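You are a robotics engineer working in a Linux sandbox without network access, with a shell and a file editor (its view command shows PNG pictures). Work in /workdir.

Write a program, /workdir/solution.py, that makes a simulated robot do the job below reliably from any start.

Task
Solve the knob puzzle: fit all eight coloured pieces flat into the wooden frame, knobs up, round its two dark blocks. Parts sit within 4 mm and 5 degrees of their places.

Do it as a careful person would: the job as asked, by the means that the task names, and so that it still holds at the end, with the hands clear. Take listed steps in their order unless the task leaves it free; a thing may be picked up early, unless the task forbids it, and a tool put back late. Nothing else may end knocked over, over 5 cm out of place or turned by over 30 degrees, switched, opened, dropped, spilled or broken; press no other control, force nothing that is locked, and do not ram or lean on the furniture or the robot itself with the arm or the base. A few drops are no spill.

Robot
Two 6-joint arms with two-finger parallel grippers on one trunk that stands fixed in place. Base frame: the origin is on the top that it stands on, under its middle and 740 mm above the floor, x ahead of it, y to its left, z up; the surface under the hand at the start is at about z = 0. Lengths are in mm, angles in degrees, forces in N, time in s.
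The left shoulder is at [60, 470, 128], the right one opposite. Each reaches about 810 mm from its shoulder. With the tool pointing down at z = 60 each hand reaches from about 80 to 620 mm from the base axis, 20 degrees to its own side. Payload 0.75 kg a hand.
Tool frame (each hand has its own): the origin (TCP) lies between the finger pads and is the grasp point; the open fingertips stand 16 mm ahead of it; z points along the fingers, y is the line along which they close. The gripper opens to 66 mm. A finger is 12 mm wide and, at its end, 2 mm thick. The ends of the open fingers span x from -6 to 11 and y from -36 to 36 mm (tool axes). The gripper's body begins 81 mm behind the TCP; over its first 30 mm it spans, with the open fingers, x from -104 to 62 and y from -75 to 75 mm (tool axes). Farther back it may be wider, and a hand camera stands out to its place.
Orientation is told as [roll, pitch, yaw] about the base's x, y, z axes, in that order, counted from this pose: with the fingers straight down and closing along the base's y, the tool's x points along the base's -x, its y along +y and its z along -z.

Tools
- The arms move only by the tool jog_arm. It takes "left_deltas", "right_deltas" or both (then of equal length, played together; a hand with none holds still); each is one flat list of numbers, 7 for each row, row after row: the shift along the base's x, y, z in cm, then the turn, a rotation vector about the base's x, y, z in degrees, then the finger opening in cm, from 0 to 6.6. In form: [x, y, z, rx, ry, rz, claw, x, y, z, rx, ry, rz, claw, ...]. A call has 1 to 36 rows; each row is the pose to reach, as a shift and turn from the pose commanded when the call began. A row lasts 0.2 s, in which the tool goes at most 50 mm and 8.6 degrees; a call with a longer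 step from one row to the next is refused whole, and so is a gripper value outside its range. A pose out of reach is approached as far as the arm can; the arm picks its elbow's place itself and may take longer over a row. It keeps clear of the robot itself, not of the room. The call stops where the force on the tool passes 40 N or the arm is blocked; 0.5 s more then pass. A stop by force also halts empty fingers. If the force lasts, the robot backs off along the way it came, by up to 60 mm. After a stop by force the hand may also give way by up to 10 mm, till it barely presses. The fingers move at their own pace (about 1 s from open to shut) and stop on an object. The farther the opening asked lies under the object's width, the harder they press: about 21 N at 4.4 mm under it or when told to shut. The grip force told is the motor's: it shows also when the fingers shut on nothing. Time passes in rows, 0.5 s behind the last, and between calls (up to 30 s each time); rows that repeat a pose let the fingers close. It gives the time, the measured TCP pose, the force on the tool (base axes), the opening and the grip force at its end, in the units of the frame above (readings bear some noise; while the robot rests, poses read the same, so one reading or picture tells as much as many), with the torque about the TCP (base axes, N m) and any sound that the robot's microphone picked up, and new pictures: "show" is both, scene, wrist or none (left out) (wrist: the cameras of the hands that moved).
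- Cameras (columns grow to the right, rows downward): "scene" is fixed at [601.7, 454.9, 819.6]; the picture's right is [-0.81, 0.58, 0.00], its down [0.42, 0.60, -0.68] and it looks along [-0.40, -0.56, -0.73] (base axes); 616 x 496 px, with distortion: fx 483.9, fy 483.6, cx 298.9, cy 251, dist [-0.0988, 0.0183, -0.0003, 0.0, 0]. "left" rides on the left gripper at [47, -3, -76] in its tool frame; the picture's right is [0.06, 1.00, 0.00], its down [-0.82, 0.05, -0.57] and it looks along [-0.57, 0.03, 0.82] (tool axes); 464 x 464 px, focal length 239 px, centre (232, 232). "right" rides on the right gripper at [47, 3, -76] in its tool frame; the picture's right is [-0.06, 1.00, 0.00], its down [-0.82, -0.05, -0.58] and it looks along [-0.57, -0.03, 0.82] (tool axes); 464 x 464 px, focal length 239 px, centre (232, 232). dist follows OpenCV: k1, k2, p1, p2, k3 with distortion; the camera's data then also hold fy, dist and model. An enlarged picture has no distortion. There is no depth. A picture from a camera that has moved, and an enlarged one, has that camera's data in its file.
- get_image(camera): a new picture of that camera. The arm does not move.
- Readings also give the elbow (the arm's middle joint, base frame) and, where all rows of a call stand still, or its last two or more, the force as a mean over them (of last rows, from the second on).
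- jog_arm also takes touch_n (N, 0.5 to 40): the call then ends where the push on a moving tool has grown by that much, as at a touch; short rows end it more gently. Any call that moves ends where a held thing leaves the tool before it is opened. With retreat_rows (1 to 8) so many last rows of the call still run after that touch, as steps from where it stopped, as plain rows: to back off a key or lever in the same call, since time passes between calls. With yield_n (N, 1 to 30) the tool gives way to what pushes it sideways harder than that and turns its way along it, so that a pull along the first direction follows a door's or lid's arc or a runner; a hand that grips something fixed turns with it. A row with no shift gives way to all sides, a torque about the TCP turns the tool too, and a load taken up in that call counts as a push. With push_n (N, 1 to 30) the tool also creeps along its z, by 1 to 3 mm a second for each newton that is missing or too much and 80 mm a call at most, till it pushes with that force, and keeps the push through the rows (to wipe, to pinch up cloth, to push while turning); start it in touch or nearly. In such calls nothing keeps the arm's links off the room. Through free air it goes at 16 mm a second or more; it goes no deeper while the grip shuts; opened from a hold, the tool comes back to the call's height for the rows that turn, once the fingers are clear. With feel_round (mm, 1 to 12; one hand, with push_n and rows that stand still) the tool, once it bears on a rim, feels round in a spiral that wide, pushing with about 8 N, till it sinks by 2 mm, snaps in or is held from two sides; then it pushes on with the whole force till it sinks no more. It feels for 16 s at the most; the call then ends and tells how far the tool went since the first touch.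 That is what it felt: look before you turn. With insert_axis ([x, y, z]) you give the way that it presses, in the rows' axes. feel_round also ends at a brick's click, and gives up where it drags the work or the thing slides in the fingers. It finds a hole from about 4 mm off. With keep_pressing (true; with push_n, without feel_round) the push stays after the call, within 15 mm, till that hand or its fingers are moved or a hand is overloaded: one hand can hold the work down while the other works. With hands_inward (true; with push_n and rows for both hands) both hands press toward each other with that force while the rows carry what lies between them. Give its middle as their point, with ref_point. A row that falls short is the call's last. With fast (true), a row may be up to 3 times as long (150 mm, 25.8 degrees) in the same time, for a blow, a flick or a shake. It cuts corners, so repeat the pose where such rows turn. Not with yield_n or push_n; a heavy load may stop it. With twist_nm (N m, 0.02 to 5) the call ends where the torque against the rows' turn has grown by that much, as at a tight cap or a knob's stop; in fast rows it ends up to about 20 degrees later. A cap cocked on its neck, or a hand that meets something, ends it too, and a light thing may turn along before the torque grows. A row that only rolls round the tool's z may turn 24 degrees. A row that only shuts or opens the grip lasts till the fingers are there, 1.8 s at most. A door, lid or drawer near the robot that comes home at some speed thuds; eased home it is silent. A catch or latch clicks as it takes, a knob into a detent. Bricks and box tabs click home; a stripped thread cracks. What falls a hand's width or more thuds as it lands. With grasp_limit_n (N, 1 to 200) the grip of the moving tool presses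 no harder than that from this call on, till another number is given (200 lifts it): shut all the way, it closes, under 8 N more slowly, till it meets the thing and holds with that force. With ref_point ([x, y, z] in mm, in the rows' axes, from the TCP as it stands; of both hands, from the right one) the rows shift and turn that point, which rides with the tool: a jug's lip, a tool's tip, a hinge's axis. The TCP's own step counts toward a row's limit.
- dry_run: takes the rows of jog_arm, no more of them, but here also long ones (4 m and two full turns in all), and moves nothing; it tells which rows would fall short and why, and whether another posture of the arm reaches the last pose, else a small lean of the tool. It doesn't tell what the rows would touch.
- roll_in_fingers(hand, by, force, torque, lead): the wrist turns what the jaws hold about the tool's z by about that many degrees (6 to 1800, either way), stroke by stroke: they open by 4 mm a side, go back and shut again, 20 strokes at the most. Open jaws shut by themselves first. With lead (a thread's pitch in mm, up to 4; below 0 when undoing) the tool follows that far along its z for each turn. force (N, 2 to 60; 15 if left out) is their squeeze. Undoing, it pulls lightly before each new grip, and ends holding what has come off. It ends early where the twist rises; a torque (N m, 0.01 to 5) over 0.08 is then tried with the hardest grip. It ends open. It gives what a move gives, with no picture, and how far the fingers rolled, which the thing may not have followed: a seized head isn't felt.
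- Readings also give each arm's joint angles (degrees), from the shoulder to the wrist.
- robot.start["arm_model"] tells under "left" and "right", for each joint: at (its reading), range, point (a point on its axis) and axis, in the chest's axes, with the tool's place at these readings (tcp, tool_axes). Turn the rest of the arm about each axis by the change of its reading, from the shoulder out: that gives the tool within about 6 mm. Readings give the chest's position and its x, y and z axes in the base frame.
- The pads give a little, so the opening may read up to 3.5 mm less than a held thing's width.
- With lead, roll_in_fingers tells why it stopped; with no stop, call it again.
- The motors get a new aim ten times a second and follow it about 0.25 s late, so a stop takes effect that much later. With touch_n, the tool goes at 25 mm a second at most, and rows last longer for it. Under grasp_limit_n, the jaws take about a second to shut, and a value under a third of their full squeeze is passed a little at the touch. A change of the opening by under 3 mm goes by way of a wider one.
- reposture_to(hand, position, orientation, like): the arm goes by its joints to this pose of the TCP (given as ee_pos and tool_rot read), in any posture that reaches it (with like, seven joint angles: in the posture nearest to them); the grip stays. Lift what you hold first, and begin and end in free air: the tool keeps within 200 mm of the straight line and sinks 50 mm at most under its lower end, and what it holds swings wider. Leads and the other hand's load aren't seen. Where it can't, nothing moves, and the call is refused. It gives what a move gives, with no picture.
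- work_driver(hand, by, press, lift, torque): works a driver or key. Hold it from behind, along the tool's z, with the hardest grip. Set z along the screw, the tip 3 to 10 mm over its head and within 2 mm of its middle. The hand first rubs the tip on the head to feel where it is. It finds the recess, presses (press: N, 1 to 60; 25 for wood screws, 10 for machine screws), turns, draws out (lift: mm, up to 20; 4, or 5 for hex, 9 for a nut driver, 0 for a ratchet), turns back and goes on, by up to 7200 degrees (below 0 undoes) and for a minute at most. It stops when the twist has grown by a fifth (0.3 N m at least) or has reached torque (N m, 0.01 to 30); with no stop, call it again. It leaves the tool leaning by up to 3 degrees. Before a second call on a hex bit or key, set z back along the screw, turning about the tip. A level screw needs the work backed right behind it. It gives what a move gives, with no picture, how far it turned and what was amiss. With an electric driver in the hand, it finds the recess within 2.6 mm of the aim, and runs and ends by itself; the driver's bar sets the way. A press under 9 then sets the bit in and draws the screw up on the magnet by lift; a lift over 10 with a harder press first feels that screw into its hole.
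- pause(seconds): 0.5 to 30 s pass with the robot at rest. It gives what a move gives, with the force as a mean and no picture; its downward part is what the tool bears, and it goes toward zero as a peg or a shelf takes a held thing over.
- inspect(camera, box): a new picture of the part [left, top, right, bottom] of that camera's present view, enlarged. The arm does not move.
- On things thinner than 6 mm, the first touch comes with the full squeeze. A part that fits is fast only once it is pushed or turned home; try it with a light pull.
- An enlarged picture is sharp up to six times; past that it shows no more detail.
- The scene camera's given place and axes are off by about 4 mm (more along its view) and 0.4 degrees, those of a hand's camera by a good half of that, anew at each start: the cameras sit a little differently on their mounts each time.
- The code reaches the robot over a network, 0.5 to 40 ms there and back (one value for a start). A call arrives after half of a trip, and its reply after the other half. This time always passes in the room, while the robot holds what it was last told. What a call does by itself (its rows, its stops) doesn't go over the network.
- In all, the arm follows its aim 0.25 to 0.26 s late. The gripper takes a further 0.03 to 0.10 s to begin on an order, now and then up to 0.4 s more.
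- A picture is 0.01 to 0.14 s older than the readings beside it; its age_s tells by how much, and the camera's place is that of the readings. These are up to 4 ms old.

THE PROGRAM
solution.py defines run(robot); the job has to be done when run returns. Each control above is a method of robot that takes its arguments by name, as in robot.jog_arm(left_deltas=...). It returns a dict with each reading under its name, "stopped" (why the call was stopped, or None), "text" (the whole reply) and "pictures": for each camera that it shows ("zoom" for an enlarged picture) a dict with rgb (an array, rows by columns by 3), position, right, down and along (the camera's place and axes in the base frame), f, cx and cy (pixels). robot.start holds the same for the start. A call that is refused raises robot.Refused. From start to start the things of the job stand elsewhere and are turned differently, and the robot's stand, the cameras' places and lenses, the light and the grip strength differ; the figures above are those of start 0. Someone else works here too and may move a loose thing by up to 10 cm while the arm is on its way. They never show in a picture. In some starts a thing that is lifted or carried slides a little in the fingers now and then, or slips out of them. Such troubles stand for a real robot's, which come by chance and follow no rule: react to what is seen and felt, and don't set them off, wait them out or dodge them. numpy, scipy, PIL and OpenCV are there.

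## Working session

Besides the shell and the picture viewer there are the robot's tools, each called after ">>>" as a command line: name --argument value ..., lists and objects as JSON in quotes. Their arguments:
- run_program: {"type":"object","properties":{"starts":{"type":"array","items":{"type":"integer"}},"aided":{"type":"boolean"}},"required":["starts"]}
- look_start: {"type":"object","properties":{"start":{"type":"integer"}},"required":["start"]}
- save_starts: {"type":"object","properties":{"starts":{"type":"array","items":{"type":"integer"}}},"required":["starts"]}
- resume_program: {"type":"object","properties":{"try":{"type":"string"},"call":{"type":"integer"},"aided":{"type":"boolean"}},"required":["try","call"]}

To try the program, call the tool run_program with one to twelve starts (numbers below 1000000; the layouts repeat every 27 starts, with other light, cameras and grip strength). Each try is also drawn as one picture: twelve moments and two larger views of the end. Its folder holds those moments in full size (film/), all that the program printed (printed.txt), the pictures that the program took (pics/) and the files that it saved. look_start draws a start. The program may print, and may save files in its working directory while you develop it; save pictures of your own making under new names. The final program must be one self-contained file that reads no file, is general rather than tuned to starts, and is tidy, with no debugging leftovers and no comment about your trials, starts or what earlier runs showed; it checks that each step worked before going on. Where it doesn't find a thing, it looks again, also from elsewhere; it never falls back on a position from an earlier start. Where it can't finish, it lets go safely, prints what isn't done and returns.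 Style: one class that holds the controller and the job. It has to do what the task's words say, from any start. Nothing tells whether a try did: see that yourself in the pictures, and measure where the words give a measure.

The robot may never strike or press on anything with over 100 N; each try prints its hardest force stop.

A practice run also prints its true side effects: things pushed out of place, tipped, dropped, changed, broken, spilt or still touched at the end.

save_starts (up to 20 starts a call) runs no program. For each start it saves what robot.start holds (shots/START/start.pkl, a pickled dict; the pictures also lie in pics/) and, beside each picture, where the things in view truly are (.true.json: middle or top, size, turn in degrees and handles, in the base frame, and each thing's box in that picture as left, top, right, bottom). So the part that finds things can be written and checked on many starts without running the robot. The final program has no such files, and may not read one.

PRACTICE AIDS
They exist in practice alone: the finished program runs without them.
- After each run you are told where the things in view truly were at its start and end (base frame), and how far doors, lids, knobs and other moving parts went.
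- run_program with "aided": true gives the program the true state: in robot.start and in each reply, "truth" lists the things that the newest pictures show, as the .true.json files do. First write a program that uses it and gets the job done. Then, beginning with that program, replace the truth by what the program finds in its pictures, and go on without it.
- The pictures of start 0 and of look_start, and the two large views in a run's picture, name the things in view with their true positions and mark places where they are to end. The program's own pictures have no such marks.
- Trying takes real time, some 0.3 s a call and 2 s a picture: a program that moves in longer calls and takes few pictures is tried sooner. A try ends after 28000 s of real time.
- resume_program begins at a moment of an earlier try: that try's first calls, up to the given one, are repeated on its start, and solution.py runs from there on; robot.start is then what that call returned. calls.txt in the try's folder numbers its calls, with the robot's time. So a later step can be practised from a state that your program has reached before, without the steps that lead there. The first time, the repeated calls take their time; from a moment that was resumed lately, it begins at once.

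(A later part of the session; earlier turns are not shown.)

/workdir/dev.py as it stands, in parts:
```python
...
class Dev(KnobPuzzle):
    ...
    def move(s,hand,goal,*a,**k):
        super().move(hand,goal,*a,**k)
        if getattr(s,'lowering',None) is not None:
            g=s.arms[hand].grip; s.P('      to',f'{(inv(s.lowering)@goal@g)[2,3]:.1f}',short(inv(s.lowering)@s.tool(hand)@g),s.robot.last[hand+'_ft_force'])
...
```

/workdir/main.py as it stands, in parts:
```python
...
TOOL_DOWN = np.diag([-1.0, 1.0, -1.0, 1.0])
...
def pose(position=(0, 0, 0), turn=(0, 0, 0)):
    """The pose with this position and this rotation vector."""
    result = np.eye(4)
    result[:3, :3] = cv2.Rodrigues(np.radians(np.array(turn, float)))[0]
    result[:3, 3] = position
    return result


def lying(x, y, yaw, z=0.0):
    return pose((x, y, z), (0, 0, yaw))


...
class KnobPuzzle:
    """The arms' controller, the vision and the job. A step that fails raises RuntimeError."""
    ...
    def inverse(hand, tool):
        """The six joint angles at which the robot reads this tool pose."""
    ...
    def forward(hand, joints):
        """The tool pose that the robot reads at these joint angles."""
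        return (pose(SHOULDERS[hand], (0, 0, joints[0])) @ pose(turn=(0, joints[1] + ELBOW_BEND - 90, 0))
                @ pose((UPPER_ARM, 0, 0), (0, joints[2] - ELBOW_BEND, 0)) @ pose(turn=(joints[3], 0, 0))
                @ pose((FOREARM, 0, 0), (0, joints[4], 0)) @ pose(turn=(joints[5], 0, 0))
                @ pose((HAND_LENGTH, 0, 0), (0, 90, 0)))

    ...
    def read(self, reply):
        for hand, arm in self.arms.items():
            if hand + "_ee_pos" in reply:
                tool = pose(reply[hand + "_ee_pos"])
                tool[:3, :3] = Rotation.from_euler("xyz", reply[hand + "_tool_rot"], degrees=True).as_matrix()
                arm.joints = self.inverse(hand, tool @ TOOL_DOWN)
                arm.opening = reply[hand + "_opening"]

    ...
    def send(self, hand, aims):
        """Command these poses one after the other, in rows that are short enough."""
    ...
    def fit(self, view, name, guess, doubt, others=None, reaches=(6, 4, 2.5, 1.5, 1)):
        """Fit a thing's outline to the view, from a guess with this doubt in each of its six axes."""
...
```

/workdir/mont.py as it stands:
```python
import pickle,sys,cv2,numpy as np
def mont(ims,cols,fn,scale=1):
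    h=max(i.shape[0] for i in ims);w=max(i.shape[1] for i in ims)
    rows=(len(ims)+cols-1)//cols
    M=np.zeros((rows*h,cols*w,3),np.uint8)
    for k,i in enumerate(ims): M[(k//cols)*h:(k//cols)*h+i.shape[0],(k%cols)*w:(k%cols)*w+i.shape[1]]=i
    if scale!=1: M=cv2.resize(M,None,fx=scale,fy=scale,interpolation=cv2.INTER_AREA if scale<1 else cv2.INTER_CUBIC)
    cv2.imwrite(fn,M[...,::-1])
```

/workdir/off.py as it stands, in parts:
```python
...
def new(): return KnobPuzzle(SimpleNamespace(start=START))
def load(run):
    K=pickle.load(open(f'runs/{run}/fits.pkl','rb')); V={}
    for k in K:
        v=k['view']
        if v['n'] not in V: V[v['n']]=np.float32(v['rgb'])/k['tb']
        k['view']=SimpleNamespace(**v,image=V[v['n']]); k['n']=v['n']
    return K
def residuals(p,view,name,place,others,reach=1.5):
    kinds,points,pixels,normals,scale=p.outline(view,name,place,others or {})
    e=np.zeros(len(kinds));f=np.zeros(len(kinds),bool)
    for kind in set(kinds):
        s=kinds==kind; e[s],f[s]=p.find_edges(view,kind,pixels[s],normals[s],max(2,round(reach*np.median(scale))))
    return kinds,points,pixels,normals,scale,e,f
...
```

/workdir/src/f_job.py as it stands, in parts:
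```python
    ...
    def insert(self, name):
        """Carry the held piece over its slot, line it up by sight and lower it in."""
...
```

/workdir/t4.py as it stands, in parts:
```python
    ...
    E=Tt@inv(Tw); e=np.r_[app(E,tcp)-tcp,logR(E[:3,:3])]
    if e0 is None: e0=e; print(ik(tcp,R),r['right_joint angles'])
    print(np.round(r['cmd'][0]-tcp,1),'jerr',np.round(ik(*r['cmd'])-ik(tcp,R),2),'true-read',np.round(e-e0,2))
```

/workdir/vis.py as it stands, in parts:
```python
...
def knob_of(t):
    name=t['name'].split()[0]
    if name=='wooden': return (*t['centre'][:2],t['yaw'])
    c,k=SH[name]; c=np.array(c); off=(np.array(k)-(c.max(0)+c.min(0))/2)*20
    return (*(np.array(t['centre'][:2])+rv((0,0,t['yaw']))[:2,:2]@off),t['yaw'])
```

```bash
cd /workdir; ls runs; ls runs/014*; sed -n 1,150p runs/014*/dev.txt | cut -c1-170
```

```text
002_start1
004_start1
005_start1
006_start1
007_start1
008_start18
008_start2
008_start4
009_start1
010_start1
010_start18
011_start18
012_start1
012_start18
013_start3
014_start3
015_start1
016_start1
calls.txt
dev.txt
film
film.png
fits.pkl
pics
printed.txt
solution.py
   6   locate scene frame ('[369.6 -189.1 0.1 y-89.8 t0.3]', '0.90', 538) (array([ 365., -190.,  -90.]), [0.0, 18.0], 0)
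   7   locate scene red ('[421.0 92.9 -0.2 y54.9 t0.1]', '1.00', 93) (array([417.2,  92.3,  55. ]), [0.0, 32.0], 0)
   8   locate scene pink ('[561.6 -160.8 0.0 y18.6 t0.1]', '1.00', 88) (array([ 557., -161.,   19.]), [0.0, 32.0], 0)
   9   locate scene yellow ('[366.7 -361.9 -0.2 y41.9 t0.1]', '0.99', 68) (array([ 361.6, -361.7,   42. ]), [0.0, 32.0], 0)
  10   locate scene blue ('[525.3 -344.6 0.0 y158.5 t0.1]', '0.97', 83) (array([ 520. , -345.5,  158. ]), [0.0, 32.0], 0)
  11   locate scene orange ('[279.8 -378.0 -0.3 y-164.8 t0.1]', '1.00', 83) (array([ 275.2, -378.3, -165. ]), [0.0, 32.0], 0)
  12   locate scene purple ('[252.3 -491.7 -0.0 y-61.4 t0.0]', '0.99', 80) (array([ 246.9, -492.4,  -61. ]), [0.0, 32.0], 0)
  13   locate scene white ('[280.0 62.4 -0.4 y122.8 t0.1]', '0.92', 82) (array([275.9,  62.2, 123. ]), [0.0, 32.0], 0)
  14   locate scene green ('[405.6 -11.2 0.1 y-178.2 t0.1]', '1.00', 90) (array([ 401.7,  -12.4, -178. ]), [0.0, 32.0], 0)
  19   locate right frame ('[376.3 -191.6 0.1 y-87.2 t4.1]', '0.96', 508) (array([ 365., -190.,  -90.]), [0.0, 18.0], 0)
  21     fit overview frame [376.4 -191.5 0.0 y-87.1 t4.3] sh 0.97 n 515 [0.06, 0.04, 0.11, 0.16, 0.19, 0.05]
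  21 OVERVIEW [365.9 -187.2 -0.1 y-89.8 t0.2] [3.9 1.7 0. ] 2.6 [ 46.7   4.1 -77.3] {0: np.int64(752), 1: np.int64(594)} {}
  22 PLAN yellow ('right', 228, 'lean 0', True, '0.7')
  27   locate right yellow ('[363.5 -361.5 0.5 y42.9 t0.1]', '1.00', 69) (array([ 361.6, -361.7,   42. ]), [0.0, 32.0], 0)
  28     settle 2.0 True 0 [0.45, 1.54, -1.59, 0.02, 0.23, 0.2]
  30     fit pick yellow [362.9 -360.4 1.4 y43.5 t0.0] sh 0.98 n 65 [0.09, 0.15, 0.5, 0.54, 0.56, 0.25]
  31     settle 2.0 True 0 [0.89, 1.12, -0.08, -0.07, -0.27, -0.01]
  33     fit pick yellow [362.8 -360.4 1.4 y43.7 t0.0] sh 0.98 n 54 [0.11, 0.16, 0.57, 0.55, 0.6, 0.28]
  35     settle 1.2 True 1 [-0.69, 0.07, 0.44, 0.06, 0.54, 0.19]
  38     fit check_grip yellow [362.0 -360.1 1.5 y43.5 t0.0] sh 1.00 n 47 [0.11, 0.13, 0.67, 0.4, 0.4, 0.3]
  38     fit check_grip yellow [362.0 -360.1 1.5 y43.5 t0.1] sh 1.00 n 47 [0.13, 0.85, 2.22, 4.48, 5.84, 0.33]
  44     fit check_grip yellow [395.4 -227.2 53.1 y-89.8 t0.5] sh 0.92 n 44 [0.14, 0.15, 0.77, 0.4, 0.4, 0.39]
  44     fit check_grip yellow [395.5 -227.3 53.2 y-89.8 t1.2] sh 0.94 n 45 [0.15, 0.15, 2.28, 4.3, 5.6, 0.4]
  44     fit line_up frame [365.1 -186.7 1.6 y-88.8 t0.0] sh 0.80 n 197 [0.09, 0.08, 0.5, 0.27, 0.28, 0.08]
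  46     settle 1.2 True 1 [-0.6, -0.24, 0.49, 0.18, 0.11, -0.11]
  48     fit check_grip yellow [396.5 -225.9 49.5 y-89.1 t0.1] sh 1.00 n 47 [0.13, 0.16, 0.81, 0.4, 0.4, 0.36]
  48     fit check_grip yellow [396.5 -226.0 49.6 y-89.1 t0.8] sh 1.00 n 48 [0.13, 0.16, 2.09, 2.95, 5.2, 0.37]
  48     fit line_up frame [365.0 -186.4 1.8 y-88.7 t0.1] sh 0.81 n 195 [0.09, 0.08, 0.48, 0.27, 0.28, 0.08]
  49     settle 1.0 True 0 [0.99, 0.02, -0.54, -0.01, -0.16, 0.01]
  51     fit check_grip yellow [395.4 -226.0 30.4 y-88.2 t0.1] sh 0.96 n 45 [0.13, 0.16, 0.93, 0.4, 0.4, 0.37]
  51     fit check_grip yellow [395.5 -226.0 30.3 y-88.4 t0.2] sh 0.92 n 44 [0.13, 0.15, 2.14, 2.91, 5.25, 0.37]
  51     fit line_up frame [364.7 -186.5 1.6 y-88.6 t0.1] sh 0.80 n 176 [0.09, 0.07, 0.37, 0.26, 0.27, 0.08]
  54     settle 0.5 True 2 [-0.18, -0.01, -0.56, -0.13, 0.17, 0.07]
  55       to 11.0 [0.8 -1.0 11.2 y-0.1 t0.1] [-0.9, -1.1, -1.2]
  56       to 8.0 [0.7 -0.9 8.6 y-0.1 t0.2] [-1.6, -0.8, -0.7]
  57       to 5.0 [-0.4 -0.1 5.9 y0.0 t0.1] [0.4, 0.6, -1.2]
  58       to 2.0 [0.6 -0.2 2.6 y-0.2 t0.1] [0.4, 0.0, -0.9]
  59       to -1.0 [-0.6 0.2 1.4 y0.1 t0.5] [0.8, 0.0, 1.7]
  60       to -3.0 [-0.9 0.5 1.4 y0.1 t0.6] [-0.6, 0.0, 5.4]
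  60   LOWER 1.4
  68   locate right frame ('[366.1 -185.8 0.9 y-89.6 t0.2]', '0.93', 485) (array([ 365., -190.,  -90.]), [0.0, 18.0], 0)
  70     fit overview frame [366.1 -185.6 1.0 y-89.6 t0.2] sh 0.91 n 480 [0.06, 0.05, 0.13, 0.21, 0.18, 0.06]
  70 OVERVIEW [366.6 -185.5 1.0 y-89.6 t0.0] [3.8 1.6 0. ] 2.6 [ 46.7   4.1 -77.3] {0: np.int64(752), 1: np.int64(594)} {'yellow': (10.0, 0)}
  71 PLAN blue ('right', 240, 'lean 0', True, '0.7')
  76   locate right blue ('[521.6 -343.4 0.5 y158.8 t0.2]', '0.98', 89) (array([ 520. , -345.5,  158. ]), [0.0, 32.0], 0)
  77     settle 2.0 True 0 [-1.61, 0.75, -0.48, 0.22, 0.12, -0.1]
  79     fit pick blue [521.0 -342.8 1.8 y159.3 t0.1] sh 1.00 n 80 [0.14, 0.13, 0.44, 0.51, 0.56, 0.22]
  80     settle 2.0 True 0 [1.39, 1.12, 0.98, -0.19, 0.05, 0.14]
  82     fit pick blue [521.1 -342.9 1.9 y159.5 t0.1] sh 1.00 n 80 [0.14, 0.12, 0.37, 0.48, 0.55, 0.22]
  83     settle 1.2 True 0 [-0.1, 0.24, 0.86, 0.02, 0.03, -0.03]
  86     fit check_grip blue [521.6 -343.3 1.9 y158.9 t0.2] sh 1.00 n 64 [0.18, 0.14, 0.46, 0.39, 0.39, 0.3]
  86     fit check_grip blue [521.7 -343.4 1.8 y158.9 t1.1] sh 1.00 n 62 [0.24, 0.22, 0.72, 1.65, 1.77, 0.37]
  91     fit check_grip blue [375.4 -185.1 59.5 y-89.6 t0.2] sh 0.94 n 60 [0.21, 0.15, 0.5, 0.39, 0.39, 0.33]
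  91     fit check_grip blue [375.2 -185.4 59.6 y-89.6 t1.9] sh 0.91 n 58 [0.29, 0.18, 0.6, 1.26, 1.71, 0.33]
  91     fit line_up frame [365.7 -185.3 0.8 y-88.9 t0.1] sh 0.93 n 247 [0.09, 0.08, 0.14, 0.19, 0.18, 0.08]
  92     settle 1.2 True 0 [-0.66, -0.16, -0.76, 0.01, 0.01, -0.22]
  94     fit check_grip blue [376.4 -184.9 49.1 y-88.7 t0.1] sh 0.89 n 57 [0.22, 0.17, 0.45, 0.39, 0.39, 0.36]
  94     fit check_grip blue [376.1 -185.1 49.7 y-88.5 t1.4] sh 0.91 n 58 [0.3, 0.2, 0.66, 1.42, 1.9, 0.36]
  94     fit line_up frame [365.8 -185.1 0.7 y-88.9 t0.1] sh 0.90 n 224 [0.12, 0.08, 0.16, 0.19, 0.21, 0.09]
  95     settle 1.0 True 0 [-0.11, 0.15, -0.14, 0.04, -0.13, 0.09]
  97     fit check_grip blue [375.6 -185.3 28.6 y-88.6 t0.2] sh 0.90 n 57 [0.25, 0.16, 0.46, 0.39, 0.39, 0.4]
  97     fit check_grip blue [375.5 -185.3 29.0 y-88.7 t1.3] sh 0.90 n 57 [0.31, 0.2, 0.72, 1.62, 1.95, 0.4]
  97     fit line_up frame [365.5 -185.0 0.8 y-88.6 t0.1] sh 0.92 n 202 [0.16, 0.09, 0.19, 0.19, 0.22, 0.1]
 105     settle 0.5 True 7 [0.33, 0.03, -1.27, -0.27, 0.12, 0.0]
 106       to 11.0 [0.3 -0.9 10.5 y-0.0 t0.3] [-1.2, -1.6, -0.3]
 107       to 8.0 [-0.4 -1.6 7.2 y-0.0 t0.5] [-1.5, -0.8, 0.5]
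 108       to 5.0 [-1.8 0.4 6.2 y-0.0 t0.3] [0.4, 0.9, 0.7]
 109       to 2.0 [-1.8 0.3 2.4 y0.2 t0.2] [0.5, 1.2, 1.3]
 110       to -1.0 [-1.8 0.6 2.3 y-0.0 t0.3] [0.9, 0.7, 5.2]
 111       to -3.0 [-2.0 0.6 2.3 y0.1 t0.4] [-2.0, -1.4, 4.4]
 111   LOWER 2.3
 119   locate right frame ('[366.6 -185.9 0.5 y-89.6 t0.1]', '0.89', 465) (array([ 365., -190.,  -90.]), [0.0, 18.0], 0)
 121     fit overview frame [366.7 -185.9 0.6 y-89.6 t0.1] sh 0.88 n 460 [0.07, 0.06, 0.13, 0.2, 0.22, 0.07]
 121 OVERVIEW [366.8 -185.8 0.6 y-89.6 t0.0] [ 3.8  1.5 -0. ] 2.6 [ 46.7   4.1 -77.3] {0: np.int64(752), 1: np.int64(594)} {'blue': (10.0, 0), 'yellow': (10.0, 0)}
 122 PLAN orange ('right', 72, 'lean 0', True, '0.7')
 128   locate right orange ('[277.5 -378.6 1.2 y-164.0 t0.0]', '0.64', 58) (array([ 275.2, -378.3, -165. ]), [0.0, 32.0], 0)
 130     settle 2.0 True 1 [-0.33, -0.58, 0.39, -0.1, 0.1, -0.08]
 132     fit pick orange [276.7 -377.8 1.5 y-163.1 t0.1] sh 0.81 n 66 [0.16, 0.11, 0.37, 0.55, 0.54, 0.24]
 133     settle 2.0 True 0 [0.71, 0.09, -0.56, 0.08, -0.04, 0.22]
 135     fit pick orange [276.4 -377.2 1.8 y-163.0 t0.0] sh 0.88 n 65 [0.16, 0.1, 0.36, 0.56, 0.55, 0.26]
 137     settle 1.2 True 1 [-0.49, -0.28, 0.3, -0.02, 0.29, 0.01]
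 140     fit check_grip orange [276.2 -376.8 2.0 y-162.9 t0.0] sh 0.86 n 54 [0.15, 0.1, 0.39, 0.39, 0.39, 0.28]
 140     fit check_grip orange [276.0 -377.1 2.4 y-162.6 t2.7] sh 0.88 n 57 [0.25, 0.21, 0.56, 2.51, 2.2, 0.51]
 145     fit check_grip orange [417.6 -164.1 53.2 y-89.5 t0.1] sh 0.98 n 62 [0.17, 0.11, 0.42, 0.39, 0.39, 0.28]
 145     fit check_grip orange [417.6 -164.1 53.3 y-89.6 t0.6] sh 0.97 n 61 [0.32, 0.23, 0.51, 2.19, 2.27, 0.61]
 145     fit line_up frame [366.1 -185.9 0.2 y-89.2 t0.1] sh 0.94 n 135 [0.11, 0.13, 0.18, 0.24, 0.19, 0.14]
 146     settle 1.2 True 0 [-0.13, 0.33, 0.15, 0.04, -0.08, -0.2]
 148     fit check_grip orange [416.0 -165.3 48.3 y-88.9 t0.1] sh 1.00 n 63 [0.16, 0.1, 0.42, 0.38, 0.39, 0.27]
 148     fit check_grip orange [415.9 -165.3 48.3 y-89.1 t0.5] sh 0.98 n 62 [0.31, 0.22, 0.5, 2.17, 2.27, 0.6]
 148     fit line_up frame [365.7 -185.9 0.4 y-89.1 t0.1] sh 0.94 n 133 [0.12, 0.13, 0.17, 0.24, 0.19, 0.13]
 152     settle 1.0 True 3 [0.78, 0.12, 0.18, 0.08, -0.35, -0.07]
 154     fit check_grip orange [414.7 -165.2 27.9 y-89.0 t0.1] sh 0.84 n 53 [0.17, 0.11, 0.46, 0.39, 0.39, 0.3]
 154     fit check_grip orange [414.7 -165.4 28.4 y-89.3 t2.3] sh 0.86 n 54 [0.28, 0.25, 0.63, 2.35, 2.29, 0.54]
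 154     fit line_up frame [366.0 -186.1 0.4 y-88.9 t0.2] sh 0.93 n 109 [0.12, 0.11, 0.17, 0.25, 0.17, 0.13]
 165     settle 0.5 False 10 [0.52, 1.53, 0.53, 0.17, -0.04, -0.14]
 166       to 11.0 [0.0 -0.9 13.6 y0.1 t0.0] [-4.1, -4.2, -0.4]
 167       to 8.0 [0.6 -1.5 7.6 y-0.1 t0.1] [-1.9, -0.3, -1.6]
 168       to 5.0 [-1.0 0.1 6.9 y-0.1 t0.1] [0.2, 0.9, 0.8]
 169       to 2.0 [0.2 -1.2 2.8 y0.0 t0.1] [-2.3, -1.1, -0.2]
 170       to -1.0 [-1.0 0.1 2.5 y-0.1 t0.3] [-1.8, -2.3, 1.9]
 170   LOWER 2.5
 178   locate right frame ('[367.0 -185.6 0.7 y-89.6 t0.0]', '0.73', 390) (array([ 365., -190.,  -90.]), [0.0, 18.0], 0)
 180     fit overview frame [366.9 -185.5 0.7 y-89.6 t0.5] sh 0.96 n 424 [0.07, 0.05, 0.16, 0.17, 0.25, 0.05]
 180 OVERVIEW [365.9 -186.2 0.7 y-89.5 t0.0] [ 3.9  2.  -0. ] 2.6 [ 46.7   4.1 -77.3] {0: np.int64(752), 1: np.int64(594)} {'blue': (10.0, 0), 'yellow': (10.0, 0), 'orang
 181 PLAN purple ('right', 156, 'lean 10', True, '2.0')
 186   locate right purple ('[251.5 -493.8 -1.0 y-60.0 t0.2]', '0.92', 84) (array([ 246.9, -492.4,  -61. ]), [0.0, 32.0], 0)
 188     settle 2.0 True 1 [-0.22, -0.8, -1.46, -0.52, 0.51, 0.08]
 190     fit pick purple [250.9 -492.9 2.5 y-59.1 t0.1] sh 0.96 n 79 [0.13, 0.13, 0.58, 0.57, 0.56, 0.22]
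 191     settle 2.0 True 0 [1.09, -0.33, 0.25, -0.16, -0.12, -0.25]
 193     fit pick purple [250.7 -492.8 2.9 y-59.1 t0.2] sh 1.00 n 74 [0.13, 0.12, 0.49, 0.57, 0.55, 0.22]
 194     settle 1.2 True 0 [0.76, 0.38, 0.07, -0.05, -0.19, -0.27]
 197     fit check_grip purple [250.2 -492.7 3.7 y-58.9 t0.3] sh 1.00 n 57 [0.15, 0.12, 0.41, 0.4, 0.39, 0.28]
 197     fit check_grip purple [250.1 -492.5 3.9 y-58.7 t1.8] sh 1.00 n 57 [0.24, 0.16, 1.42, 3.42, 2.06, 0.39]
 202     fit check_grip purple [396.8 -126.1 48.8 y-89.9 t0.5] sh 0.76 n 44 [0.16, 0.13, 0.42, 0.4, 0.4, 0.3]
 202     fit check_grip purple [396.9 -125.4 50.2 y-89.7 t4.5] sh 0.95 n 54 [0.24, 0.16, 1.43, 3.29, 2.29, 0.3]
 202     fit line_up frame [366.5 -184.7 -0.0 y-89.4 t0.1] sh 0.81 n 175 [0.18, 0.12, 0.24, 0.24, 0.23, 0.15]
 205     settle 1.2 True 3 [-0.04, 0.55, -1.15, 0.44, 0.22, 0.01]
 207     fit check_grip purple [395.9 -124.8 49.1 y-89.4 t0.5] sh 1.00 n 57 [0.15, 0.14, 0.44, 0.39, 0.39, 0.29]
 207     fit check_grip purple [395.9 -124.8 48.8 y-89.4 t0.9] sh 1.00 n 57 [0.24, 0.15, 1.33, 3.35, 2.38, 0.3]
 207     fit line_up frame [366.7 -184.6 -0.1 y-89.5 t0.0] sh 0.77 n 178 [0.16, 0.11, 0.22, 0.25, 0.22, 0.13]
 210     settle 1.0 True 2 [0.19, -0.59, 0.64, 0.1, 0.17, 0.12]
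 212     fit check_grip purple [396.1 -123.8 27.0 y-90.3 t0.2] sh 0.84 n 48 [0.16, 0.14, 0.48, 0.4, 0.4, 0.31]
 212     fit check_grip purple [395.9 -124.0 26.2 y-89.7 t0.6] sh 0.96 n 55 [0.42, 0.18, 1.25, 2.44, 2.48, 0.29]
 212     fit line_up frame [367.0 -184.9 -0.1 y-89.3 t0.0] sh 0.79 n 158 [0.15, 0.14, 0.23, 0.23, 0.22, 0.15]
 221     settle 0.5 True 8 [0.08, 0.22, -0.68, 0.02, -0.01, 0.08]
 222       to 11.0 [0.7 0.3 11.1 y0.1 t0.1] [1.7, 1.5, -1.6]
 223       to 8.0 [0.6 -1.4 7.5 y-0.0 t0.2] [-1.9, -1.0, -0.2]
 224       to 5.0 [0.3 -0.4 5.8 y0.1 t0.0] [-0.1, 0.2, 0.2]
 225       to 2.0 [0.1 -1.0 4.1 y0.1 t0.2] [-2.6, -3.4, -0.1]
 226       to -1.0 [-0.2 -0.3 3.0 y0.1 t0.1] [0.2, 0.3, 3.5]
 226   LOWER 3.0
 234   locate right frame ('[365.7 -186.3 0.9 y-89.6 t0.2]', '0.72', 356) (array([ 365., -190.,  -90.]), [0.0, 18.0], 0)
 236     fit overview frame [365.8 -186.3 0.9 y-89.6 t0.3] sh 0.86 n 342 [0.07, 0.05, 0.17, 0.27, 0.18, 0.06]
 236 OVERVIEW [366.7 -186.3 0.9 y-89.6 t0.0] [ 3.7  1.7 -0. ] 2.6 [ 46.7   4.1 -77.3] {0: np.int64(752), 1: np.int64(594)} {'blue': (10.0, 0), 'yellow': (10.0, 0), 'orang
 237 PLAN red ('left', 0, 'lean 0', False, '7.0')
 244   locate left red ('[420.6 98.5 -1.0 y53.1 t2.8]', '0.97', 90) (array([417.2,  92.3,  55. ]), [0.0, 32.0], 0)
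 246     settle 2.0 True 1 [1.63, -1.04, 0.92, -0.28, 0.01, 0.3]
 248     fit pick red [420.1 96.4 -0.3 y52.8 t0.6] sh 0.90 n 73 [0.19, 0.26, 0.57, 1.4, 1.05, 0.35]
 250     settle 2.0 True 1 [-0.2, -0.37, 0.36, -0.45, 0.48, 0.18]
 252     fit pick red [419.2 95.6 -0.3 y52.6 t0.3] sh 0.89 n 66 [0.16, 0.31, 0.57, 1.76, 1.22, 0.35]
 254     settle 1.2 True 1 [0.16, -0.36, -0.14, 0.27, -0.41, -0.2]
 257     fit check_grip red [419.7 95.4 -0.2 y52.7 t0.3] sh 0.83 n 40 [0.17, 0.24, 0.47, 0.39, 0.38, 0.54]
 257     fit check_grip red [419.6 95.4 -0.3 y52.7 t0.8] sh 0.83 n 40 [0.29, 0.79, 0.97, 4.25, 2.22, 0.73]
 262     fit check_grip red [157.7 -40.3 53.3 y20.0 t0.4] sh 0.83 n 40 [0.16, 0.22, 0.46, 0.39, 0.38, 0.5]
 262     fit check_grip red [157.7 -40.1 54.7 y20.1 t6.4] sh 0.94 n 44 [0.16, 0.67, 1.75, 4.13, 1.78, 0.57]
 264       to 8.0 [2.0 -0.9 8.9 y0.2 t0.1] [0.3, -3.4, -0.9]
 265       to 5.0 [1.0 -1.1 7.6 y0.2 t0.3] [1.0, -4.2, -0.6]
 266       to 2.0 [1.0 1.3 3.6 y0.1 t0.1] [0.2, 0.6, -1.7]
 267       to -1.0 [0.8 0.5 2.9 y-0.1 t0.2] [-1.2, 1.7, -0.6]
 267   LOWER 2.9
```

```bash
cd /workdir; cat t9.py; cat probe_motion.py; cat probe_cap.py
```

```text
import pickle,sys
from main import *
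np.set_printoptions(suppress=True,linewidth=200,precision=2)
for run in sys.argv[1:]:
    L=[l for l in pickle.load(open(f'runs/{run}/log.pkl','rb')) if l['tag']!='park']
    for j in range(6):
        S=[l for l in L if abs(l['way'][j])==1 and abs(l['goal'][j]-l['q0'][j])>.15 and abs(l['q'][j]-l['q0'][j])>.1]
        st=np.array([(norm((KnobPuzzle.forward('right',l['goal'])[:3,3]-SHOULDERS['right'])[:2])-400)/170 for l in S]); w=np.array([l['way'][j] for l in S])
        y=np.array([l['lead'][j]+l['goal'][j]-l['q'][j] for l in S]); q7=np.radians([l['goal'][5] for l in S])
        A=np.c_[np.ones(len(S)),st,w,w*st,np.cos(q7),np.sin(q7)]; c=np.linalg.lstsq(A,y,rcond=None)[0]
        print(run,j,len(S),'c,c*st,w,w*st,cos,sin',c,'rms',(y-A@c).std().round(2))
from dev import *
def run(robot):
    k=KnobPuzzle(robot); h='right'; a=k.arms[h]
    k.move('left',pose((260,400,240))@TOOL_DOWN,30)
    g=lying(460,-470,30,110)@TOOL_DOWN
    k.move(h,g,28); k.settle(h,g,(0,0,0),.5)
    q=k.inverse(h,a.aim)
    def st(j,d,n,rows=1,ax=0,tag=''):
        p0=k.tool(h)[:3,3]; out=[]
        for i in range(n):
            aims=[]
            for r in range(rows): q[j]+=d/rows; aims.append(k.forward(h,q))
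            k.send(h,aims); out.append(k.tool(h)[:3,3]-p0)
        out=np.array(out)
        OUT(f'J{j} d{d} rows{rows}',*[f'\n   {"xyz"[c]} {out[:,c]}' for c in ((0,1,2) if j in(1,5) else (0,1))])
    st(4,0,6); st(4,.01,14); st(4,.05,14); st(4,-.05,14); st(4,.1,10,6); st(4,-.1,10,6); st(4,.02,10,1)
    st(5,.2,10); st(3,.05,14); st(1,.1,18); st(1,.2,10,5)
    for i in range(3):
        p0=k.tool(h)[:3,3]; k.read(robot.pause(seconds=3)); OUT('pause',k.tool(h)[:3,3]-p0)
from dev import *
import dev
class Cap(Dev):
    def solve(s):
        s.survey(("frame",)+PIECES); s.overview(); s.handle('green')
    def fit(s,*a,**k):
        P=s.P; s.P=lambda *a:None
        try: return super().fit(*a,**k)
        finally: s.P=P
    def insert(s,name):
        arm,slot=s.arms['right'],s.models[name].slot
        s.travel("right", raised(s.places["frame"] @ slot, APPROACH) @ inv(arm.grip))
        s.line_up(name, APPROACH - 8, 1.2); s.line_up(name, HOVER + 5, 1.0)
        pt=apply(arm.grip,(*s.models[name].middle,0))
        for off in [(0,0),(0,-1.5),(0,1.5),(-1.5,0),(1.5,0),(0,-2.3),(0,2.3),(-2.3,0),(2.3,0),(0,-3.2),(0,3.2)]:
            s.line_up(name,12,1.0)
            S=s.places['frame']@slot; T=S@pose((*off,0)); out=[]
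            s.settle('right',raised(T,10.3)@inv(arm.grip),pt,.45)
            for h in (8,6,4,2,0):
                s.move('right',raised(T,h)@inv(arm.grip),learn=False); d=inv(S)@s.tool('right')@arm.grip
                out.append(f"({d[0,3]:.1f} {d[1,3]:.1f} {d[2,3]:.1f} F{s.robot.last['right_ft_force'][2]:.0f})")
                if d[2,3]>h+3.5: break
            v=s.view('right'); g=s.fit(v,name,s.tool('right')@arm.grip,(3,3,1,5,5,3)).place
            F=s.fit(v,'frame',s.places['frame'],(3,3,.5,.3,.3,1),{name:g}).place
            s.P('OFF',off,*out,'seen',short(inv(F@slot)@g),'frame moved',(inv(s.places['frame'])@F)[:3,3])
            s.move('right',raised(S,16)@inv(arm.grip),learn=False)
        super().insert(name)
def run(robot): dev.run(robot,Cap)
```

```bash
cd /workdir; ls shots/4 shots/4/pics; python3 - <<'E'
import json,glob,numpy as np
from vis import knob_of
def T(s):
    d={}
    for f in glob.glob(f'shots/{s}/pics/*.true.json'):
        j=json.load(open(f)); j=j if isinstance(j,list) else j.get('things',j)
        for t in j: d[t['name']]=t
    return d
d=T(4)
for n,t in d.items():
    if 'puzzle' not in n: print(n,{k:v for k,v in t.items() if k not in('name','box')})
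E
```

```text
shots/4:
pics
start.pkl

shots/4/pics:
000_left.json
000_left.png
000_left.true.json
000_right.json
000_right.png
000_right.true.json
000_scene.json
000_scene.png
000_scene.true.json
control board leaflet {'centre': [614.0, 490.0, 133.0], 'size': [420.0, 193.0, 265.0], 'yaw': -90.0, 'tilt': 0, 'foot_top_z': [0.0, 265.0]}
red fuse {'centre': [361.0, 303.0, 19.0], 'size': [5.0, 19.0, 20.0], 'yaw': -90.0, 'tilt': 0, 'foot_top_z': [10.0, 29.0]}
green terminal block {'centre': [413.0, 255.0, 20.0], 'size': [22.0, 13.0, 24.0], 'yaw': -90.0, 'tilt': 0, 'foot_top_z': [8.0, 32.0]}
purple stepper driver {'centre': [415.0, 649.0, 12.0], 'size': [20.0, 23.0, 23.0], 'yaw': -180.0, 'tilt': 0, 'foot_top_z': [0.0, 23.0]}
blue fuse {'centre': [361.0, 275.0, 19.0], 'size': [5.0, 19.0, 20.0], 'yaw': -90.0, 'tilt': 0, 'foot_top_z': [10.0, 29.0]}
black relay {'centre': [335.0, 680.0, 18.0], 'size': [27.0, 27.0, 35.0], 'yaw': -96.0, 'tilt': 0, 'foot_top_z': [0.0, 35.0]}
```

View /workdir/runs/014_start3/film.png

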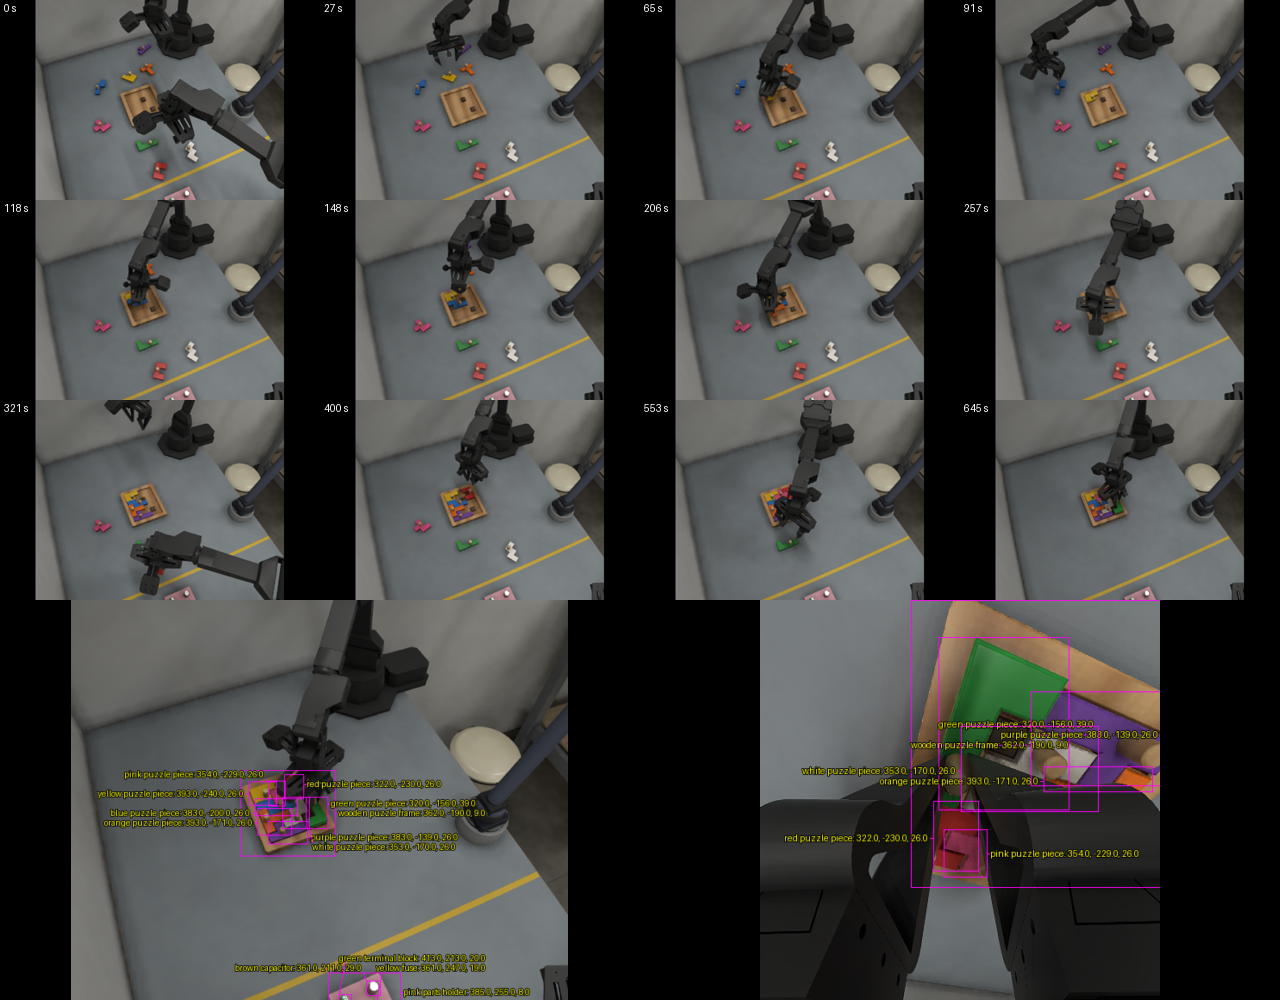

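```bash
cd /workdir; python3 - <<'E'
import json,glob,numpy as np,pickle
from vis import knob_of
def T(s):
    d={}
    for f in glob.glob(f'shots/{s}/pics/*.true.json'):
        j=json.load(open(f)); j=j if isinstance(j,list) else j.get('things',j)
        for t in j: d[t['name']]=t
    return d
for s in range(27):
    d=T(s); P={n.split()[0]:np.array(knob_of(t)) for n,t in d.items() if 'puzzle' in n}
    F=P.pop('wooden',None); A=np.array(list(P.values()))
    r=np.hypot(A[:,0]-60,A[:,1]+470); top=A[A[:,1].argmax()]
    cam=pickle.load(open(f'shots/{s}/start.pkl','rb'))['pictures']['scene']['position']
    o=[(n.split()[-1],t['centre'][:2]) for n,t in d.items() if 'leaflet' in n or 'holder' in n]
    print(s,'F',F.round() if F is not None else None,'rF',round(np.hypot(F[0]-60,F[1]+470)),'n',len(A),'x',A[:,0].min().round(),A[:,0].max().round(),'ymin',A[:,1].min().round(),'top',top[:2].round(),'r',r.min().round(),r.max().round(),(r>580).sum(),'cam',np.round(cam[:2]),o)
E
```

```text
0 F [ 273. -183.  104.] rF 357 n 7 x 229.0 556.0 ymin -417.0 top [238. 105.] r 307.0 633.0 3 cam [602. 455.] [('holder', [385.0, 255.0])]
1 F [ 191. -211.   90.] rF 290 n 8 x 237.0 546.0 ymin -493.0 top [270. 113.] r 179.0 619.0 3 cam [372. 597.] [('leaflet', [614.0, 490.0])]
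2 F [ 346. -352.  102.] rF 309 n 8 x 156.0 588.0 ymin -568.0 top [299.   7.] r 162.0 533.0 0 cam [-542. -375.] [('leaflet', [614.0, 390.0])]
3 F [ 365. -190.  -90.] rF 414 n 8 x 247.0 557.0 ymin -492.0 top [417.  92.] r 188.0 666.0 2 cam [513. 305.] [('holder', [385.0, 255.0])]
4 F [ 325. -179.   92.] rF 394 n 8 x 126.0 508.0 ymin -389.0 top [360. 117.] r 242.0 659.0 2 cam [-342. -454.] [('leaflet', [614.0, 490.0])]
5 F [ 292. -188.    6.] rF 365 n 8 x 131.0 506.0 ymin -449.0 top [223. 161.] r 175.0 652.0 3 cam [374. 675.] [('holder', [335.0, 255.0])]
6 F [ 365. -190.  -90.] rF 414 n 8 x 153.0 581.0 ymin -515.0 top [153.  76.] r 201.0 735.0 3 cam [452. 869.] [('holder', [385.0, 255.0])]
7 F [ 387. -153.   11.] rF 455 n 8 x 98.0 554.0 ymin -342.0 top [389.  62.] r 162.0 719.0 2 cam [-118. -383.] [('holder', [385.0, 255.0])]
8 F [ 353. -144. -100.] rF 438 n 8 x 147.0 547.0 ymin -496.0 top [147.  94.] r 203.0 702.0 1 cam [621. 492.] [('holder', [385.0, 255.0])]
9 F [ 391. -332.  -91.] rF 359 n 8 x 30.0 467.0 ymin -546.0 top [307. 125.] r 218.0 644.0 2 cam [ 356. 1038.] [('holder', [335.0, 255.0])]
10 F [ 521. -178.   77.] rF 546 n 8 x 204.0 560.0 ymin -447.0 top [528.  36.] r 169.0 689.0 1 cam [ 69. 751.] [('holder', [385.0, 255.0])]
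11 F [ 533. -235.   93.] rF 528 n 8 x 116.0 596.0 ymin -423.0 top [401. 135.] r 220.0 731.0 3 cam [626. 363.] [('holder', [385.0, 255.0])]
12 F [ 334. -268.   19.] rF 340 n 8 x 139.0 615.0 ymin -434.0 top [330.  48.] r 180.0 665.0 3 cam [-160. -372.] [('holder', [385.0, 255.0])]
13 F [ 355. -295.  -87.] rF 343 n 8 x 136.0 544.0 ymin -512.0 top [200.  50.] r 287.0 563.0 0 cam [550. 572.] [('holder', [385.0, 255.0])]
14 F [ 403. -288.  -36.] rF 388 n 8 x 90.0 349.0 ymin -612.0 top [219.  19.] r 125.0 522.0 0 cam [249. 748.] [('leaflet', [514.0, 390.0]), ('holder', [285.0, 155.0])]
15 F [ 436. -264. -165.] rF 429 n 8 x 145.0 407.0 ymin -510.0 top [359.  81.] r 209.0 627.0 1 cam [459. 801.] [('holder', [385.0, 255.0])]
16 F [ 354. -176.  -75.] rF 416 n 7 x 247.0 523.0 ymin -433.0 top [288.  34.] r 191.0 640.0 2 cam [ 435. 1011.] [('holder', [385.0, 255.0])]
17 F [ 267. -180.    8.] rF 356 n 8 x 155.0 539.0 ymin -503.0 top [539.  75.] r 155.0 726.0 1 cam [544. 464.] [('holder', [385.0, 255.0])]
18 F [ 367. -206. -164.] rF 405 n 8 x 139.0 387.0 ymin -474.0 top [139.  95.] r 206.0 587.0 1 cam [378. 702.] [('leaflet', [514.0, 490.0]), ('holder', [285.0, 255.0])]
19 F [369. -71.  86.] rF 505 n 8 x 6.0 409.0 ymin -491.0 top [409. 134.] r 186.0 698.0 2 cam [-136.  779.] [('holder', [285.0, 255.0])]
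20 F [ 369. -174.  -96.] rF 428 n 8 x 108.0 546.0 ymin -445.0 top [108.  51.] r 201.0 604.0 1 cam [ 527. 1236.] [('holder', [385.0, 255.0])]
21 F [ 498. -319.  124.] rF 463 n 8 x 174.0 628.0 ymin -477.0 top [628. -45.] r 164.0 710.0 1 cam [535. 788.] [('leaflet', [614.0, 440.0])]
22 F [ 379. -218.  176.] rF 407 n 8 x 200.0 608.0 ymin -363.0 top [499. 131.] r 181.0 744.0 3 cam [366. 835.] [('leaflet', [614.0, 490.0])]
23 F [ 285. -198.  171.] rF 353 n 8 x 127.0 469.0 ymin -454.0 top [169.  95.] r 151.0 647.0 1 cam [-558. -313.] [('leaflet', [514.0, 490.0]), ('holder', [285.0, 255.0])]
24 F [ 388. -200.  -90.] rF 425 n 8 x 225.0 556.0 ymin -518.0 top [259.  12.] r 198.0 569.0 0 cam [-751. -366.] [('leaflet', [614.0, 490.0])]
25 F [ 407. -164.  161.] rF 463 n 8 x 168.0 469.0 ymin -456.0 top [469. 156.] r 185.0 748.0 2 cam [422. 595.] [('holder', [385.0, 255.0])]
26 F [ 219. -261.  -23.] rF 263 n 8 x 258.0 511.0 ymin -519.0 top [358.  63.] r 204.0 611.0 2 cam [630. 816.] [('leaflet', [614.0, 490.0])]
```

```bash
cd /workdir; cat > t10.py <<'E'
from off import *
import sys,collections
p=new(); R=collections.defaultdict(list)
for run in sys.argv[1:]:
  K=load(run)
  for k in K:
    if k['name']!='frame' or k['caller'] not in('overview','line_up') or not k['seated']: continue
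    v=k['view']; F=k['fit'].place; p.seated={}
    oth=dict(k['others'] or {}); seats={n:F@s for n,s in k['seated'].items()}
    for n in seats:
        o={**oth,'frame':F,**{m:q for m,q in seats.items() if m!=n}}
        f=p.fit(v,n,seats[n],(1.5,1.5,.05,.05,.05,1.5),o,(3,2,1))
        if f.count<25: continue
        kinds,points,pixels,normals,scale,e,fo=residuals(p,v,n,f.place,o)
        g=fo&(abs(e/scale)<1)
        R[k['caller'],n]+=list((e/scale)[g])
        f2=p.fit(v,n,f.place,(1.5,1.5,5,.05,.05,1.5),o,(2,1))
        if f2.doubt[2]<1.2: R[k['caller']+'-z',n].append((inv(F)@f2.place)[2,3]-10)
    kinds,points,pixels,normals,scale,e,fo=residuals(p,v,'frame',F,{**oth,**seats})
    for kind in set(kinds): R[k['caller'],kind]+=list((e/scale)[fo&(kinds==kind)&(abs(e/scale)<1)])
for k in sorted(R): print(k,len(R[k]),np.round(np.median(R[k]),2),np.round(np.std(R[k]),2))
E
python3 t10.py 014_start3; sed -n '/PLAN green/,$p' runs/014*/dev.txt | cut -c1-150 | grep -v "check_grip.*[0-9]\.[0-9]*, [1-9]\.[0-9]*, [1-9]\.[0-9]*, 0" | tail -42
```

```text
('line_up', np.str_('block')) 375 0.07 0.18
('line_up', 'blue') 298 0.03 0.31
('line_up', np.str_('frame')) 2291 -0.0 0.09
('line_up', 'orange') 208 0.03 0.3
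('line_up', 'pink') 41 0.0 0.22
('line_up', 'purple') 174 0.07 0.34
('line_up', 'red') 73 0.12 0.31
('line_up', 'white') 63 -0.05 0.31
('line_up', 'yellow') 326 0.03 0.28
('line_up-z', 'blue') 7 -0.99 0.54
('line_up-z', 'orange') 3 -0.02 0.35
('line_up-z', 'pink') 1 -1.86 0.0
('line_up-z', 'purple') 2 -0.39 0.76
('line_up-z', 'yellow') 3 -0.06 0.57
('overview', np.str_('block')) 241 0.1 0.17
('overview', 'blue') 455 0.07 0.32
('overview', np.str_('frame')) 1575 -0.03 0.1
('overview', 'orange') 301 0.02 0.27
('overview', 'pink') 161 -0.12 0.38
('overview', 'purple') 190 0.03 0.28
('overview', 'red') 194 0.1 0.4
('overview', 'white') 63 -0.04 0.21
('overview', 'yellow') 452 -0.0 0.29
('overview-z', 'blue') 6 -0.57 0.72
('overview-z', 'orange') 2 -1.08 0.68
('overview-z', 'pink') 1 -0.68 0.0
('overview-z', 'purple') 3 -0.82 0.43
('overview-z', 'red') 3 0.2 0.91
('overview-z', 'white') 1 -1.33 0.0
('overview-z', 'yellow') 6 -1.62 1.26
 463     fit check_grip green [313.9 -167.6 25.5 y-89.1 t0.3] sh 0.91 n 60 [0.16, 0.15, 0.62, 0.39, 0.39, 0.23]
 463     fit line_up frame [363.9 -186.1 -2.0 y-88.8 t0.0] sh 0.55 n 94 [0.16, 0.14, 0.51, 0.28, 0.29, 0.12]
 467     settle 0.5 True 3 [0.14, -0.3, -0.6, -0.14, 0.08, -0.03]
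 468       to 11.0 [-0.7 0.8 12.7 y0.1 t0.2] [0.3, 0.5, 2.9]
 469       to 8.0 [-1.3 0.6 10.2 y0.1 t0.3] [-0.3, 1.0, 4.6]
 470       to 5.0 [0.2 1.1 7.1 y-0.1 t0.3] [-2.0, -2.4, 1.2]
 471       to 2.0 [-0.0 1.0 6.9 y0.1 t0.5] [-2.4, -3.0, 7.9]
 471   LOWER 6.9
 474     fit check_grip green [311.8 -167.3 27.6 y-88.9 t0.1] sh 0.85 n 56 [0.2, 0.17, 0.71, 0.39, 0.39, 0.27]
 474     fit line_up frame [363.2 -185.8 -1.8 y-88.8 t0.0] sh 0.62 n 91 [0.19, 0.15, 0.58, 0.28, 0.29, 0.13]
 478     settle 0.5 True 3 [0.15, 0.16, 0.26, -0.0, 0.14, -0.14]
 479       to 11.0 [-1.0 0.6 12.0 y-0.1 t0.3] [0.6, -0.7, 0.4]
 480       to 8.0 [-0.4 1.3 8.7 y-0.2 t0.2] [-0.9, -0.2, 2.5]
 481       to 5.0 [-0.4 1.3 8.6 y-0.1 t0.3] [0.2, -1.1, 7.7]
 481   LOWER 8.6
 484     fit check_grip green [313.7 -164.6 25.9 y-89.0 t0.4] sh 0.97 n 65 [0.15, 0.16, 0.59, 0.38, 0.39, 0.28]
 484     fit line_up frame [362.9 -182.9 -6.3 y-88.5 t0.2] sh 0.84 n 149 [0.22, 0.14, 0.89, 0.28, 0.29, 0.11]
 487     settle 0.5 True 2 [-0.34, -0.14, -0.58, -0.41, -0.29, -0.04]
 488       to 11.0 [0.2 1.4 13.4 y-0.2 t0.3] [-0.2, -0.8, 4.1]
 489       to 8.0 [-0.1 1.7 12.9 y-0.0 t0.7] [-2.1, -4.3, 7.7]
 489   LOWER 12.9
 492     fit check_grip green [312.2 -165.2 21.1 y-88.5 t0.2] sh 0.91 n 61 [0.15, 0.18, 0.64, 0.38, 0.39, 0.32]
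 492     fit line_up frame [362.3 -182.3 -7.5 y-88.3 t0.1] sh 0.84 n 135 [0.2, 0.14, 0.83, 0.28, 0.29, 0.12]
 499     settle 0.5 True 6 [-0.21, 0.38, -0.58, -0.73, -0.54, 0.08]
 500       to 11.0 [0.6 0.9 12.7 y-0.0 t0.1] [-1.1, -3.8, 7.6]
 501       to 8.0 [-0.2 0.7 11.3 y-0.0 t0.2] [-1.4, -4.8, 9.8]
 502       to 5.0 [-1.0 0.8 9.1 y0.0 t0.4] [-0.4, -3.7, 9.3]
 502   LOWER 9.1
Traceback (most recent call last):
  File "/workdir/dev.py", line 53, in run
    try: k.solve()
         ~~~~~~~^^
  File "/workdir/main.py", line 978, in solve
    self.handle(min(todo, key=lambda name: norm(self.middle_of(name) - SHOULDERS["right"]) > 580))
    ~~~~~~~~~~~^^^^^^^^^^^^^^^^^^^^^^^^^^^^^^^^^^^^^^^^^^^^^^^^^^^^^^^^^^^^^^^^^^^^^^^^^^^^^^^^^^^
  File "/workdir/main.py", line 964, in handle
    self.insert(name)
    ~~~~~~~~~~~^^^^^^
  File "/workdir/main.py", line 954, in insert
    raise RuntimeError(f"the {name} piece does not go in")
RuntimeError: the green piece does not go in
```

```bash
cd /workdir; cat > solution.py <<'E'
import sys; sys.path.insert(0,'/workdir')
from dev import *
def run(robot):
    k=KnobPuzzle(robot); h='right'; a=k.arms[h]
    k.move('left',pose((230,400,240))@TOOL_DOWN,30)
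    def show(tag,x=None):
        print(tag,'aim-read joints',np.round(k.inverse(h,a.aim)-a.joints,2).tolist(),'pos',np.round((a.aim-k.forward(h,a.joints))[:3,3],1),x and (x.get('t'),x.get('stopped')))
    def resync():
        ang=robot.pause(seconds=.5)['right_joint angles']
        rot=Rotation.from_matrix((a.aim@TOOL_DOWN)[:3,:3]).as_euler('xyz',degrees=True)
        x=robot.reposture_to(hand=h,position=a.aim[:3,3].tolist(),orientation=rot.tolist(),like=list(ang)); k.read(x); show('reposture',x); return x
    def band():
        q=k.inverse(h,a.aim); out=[]
        for s in (1,-1):
            k.send(h,[k.forward(h,q-s*2)]*3+[k.forward(h,q-s*2*(1-i/8)) for i in range(1,9)]+[k.forward(h,q)]*3); out.append(q-a.joints)
        print('  centre',np.round(np.mean(out,0),2).tolist(),'half',np.round((out[0]-out[1])/2,2).tolist())
    g=lying(400,-400,10,150)@TOOL_DOWN
    k.move(h,g,28); show('moved'); band()
    x=resync(); print(x['text'][:300]); k.send(h,[a.aim]*3); show('hold'); band()
    resync(); band()
    a.aim=pose((6,-4,5),(2,1,-3))@pose(a.aim[:3,3]*0)@a.aim; a.aim[:3,3]=(405,-404,155); show('spoilt'); resync(); band()
E
```

```text
(no output)
```

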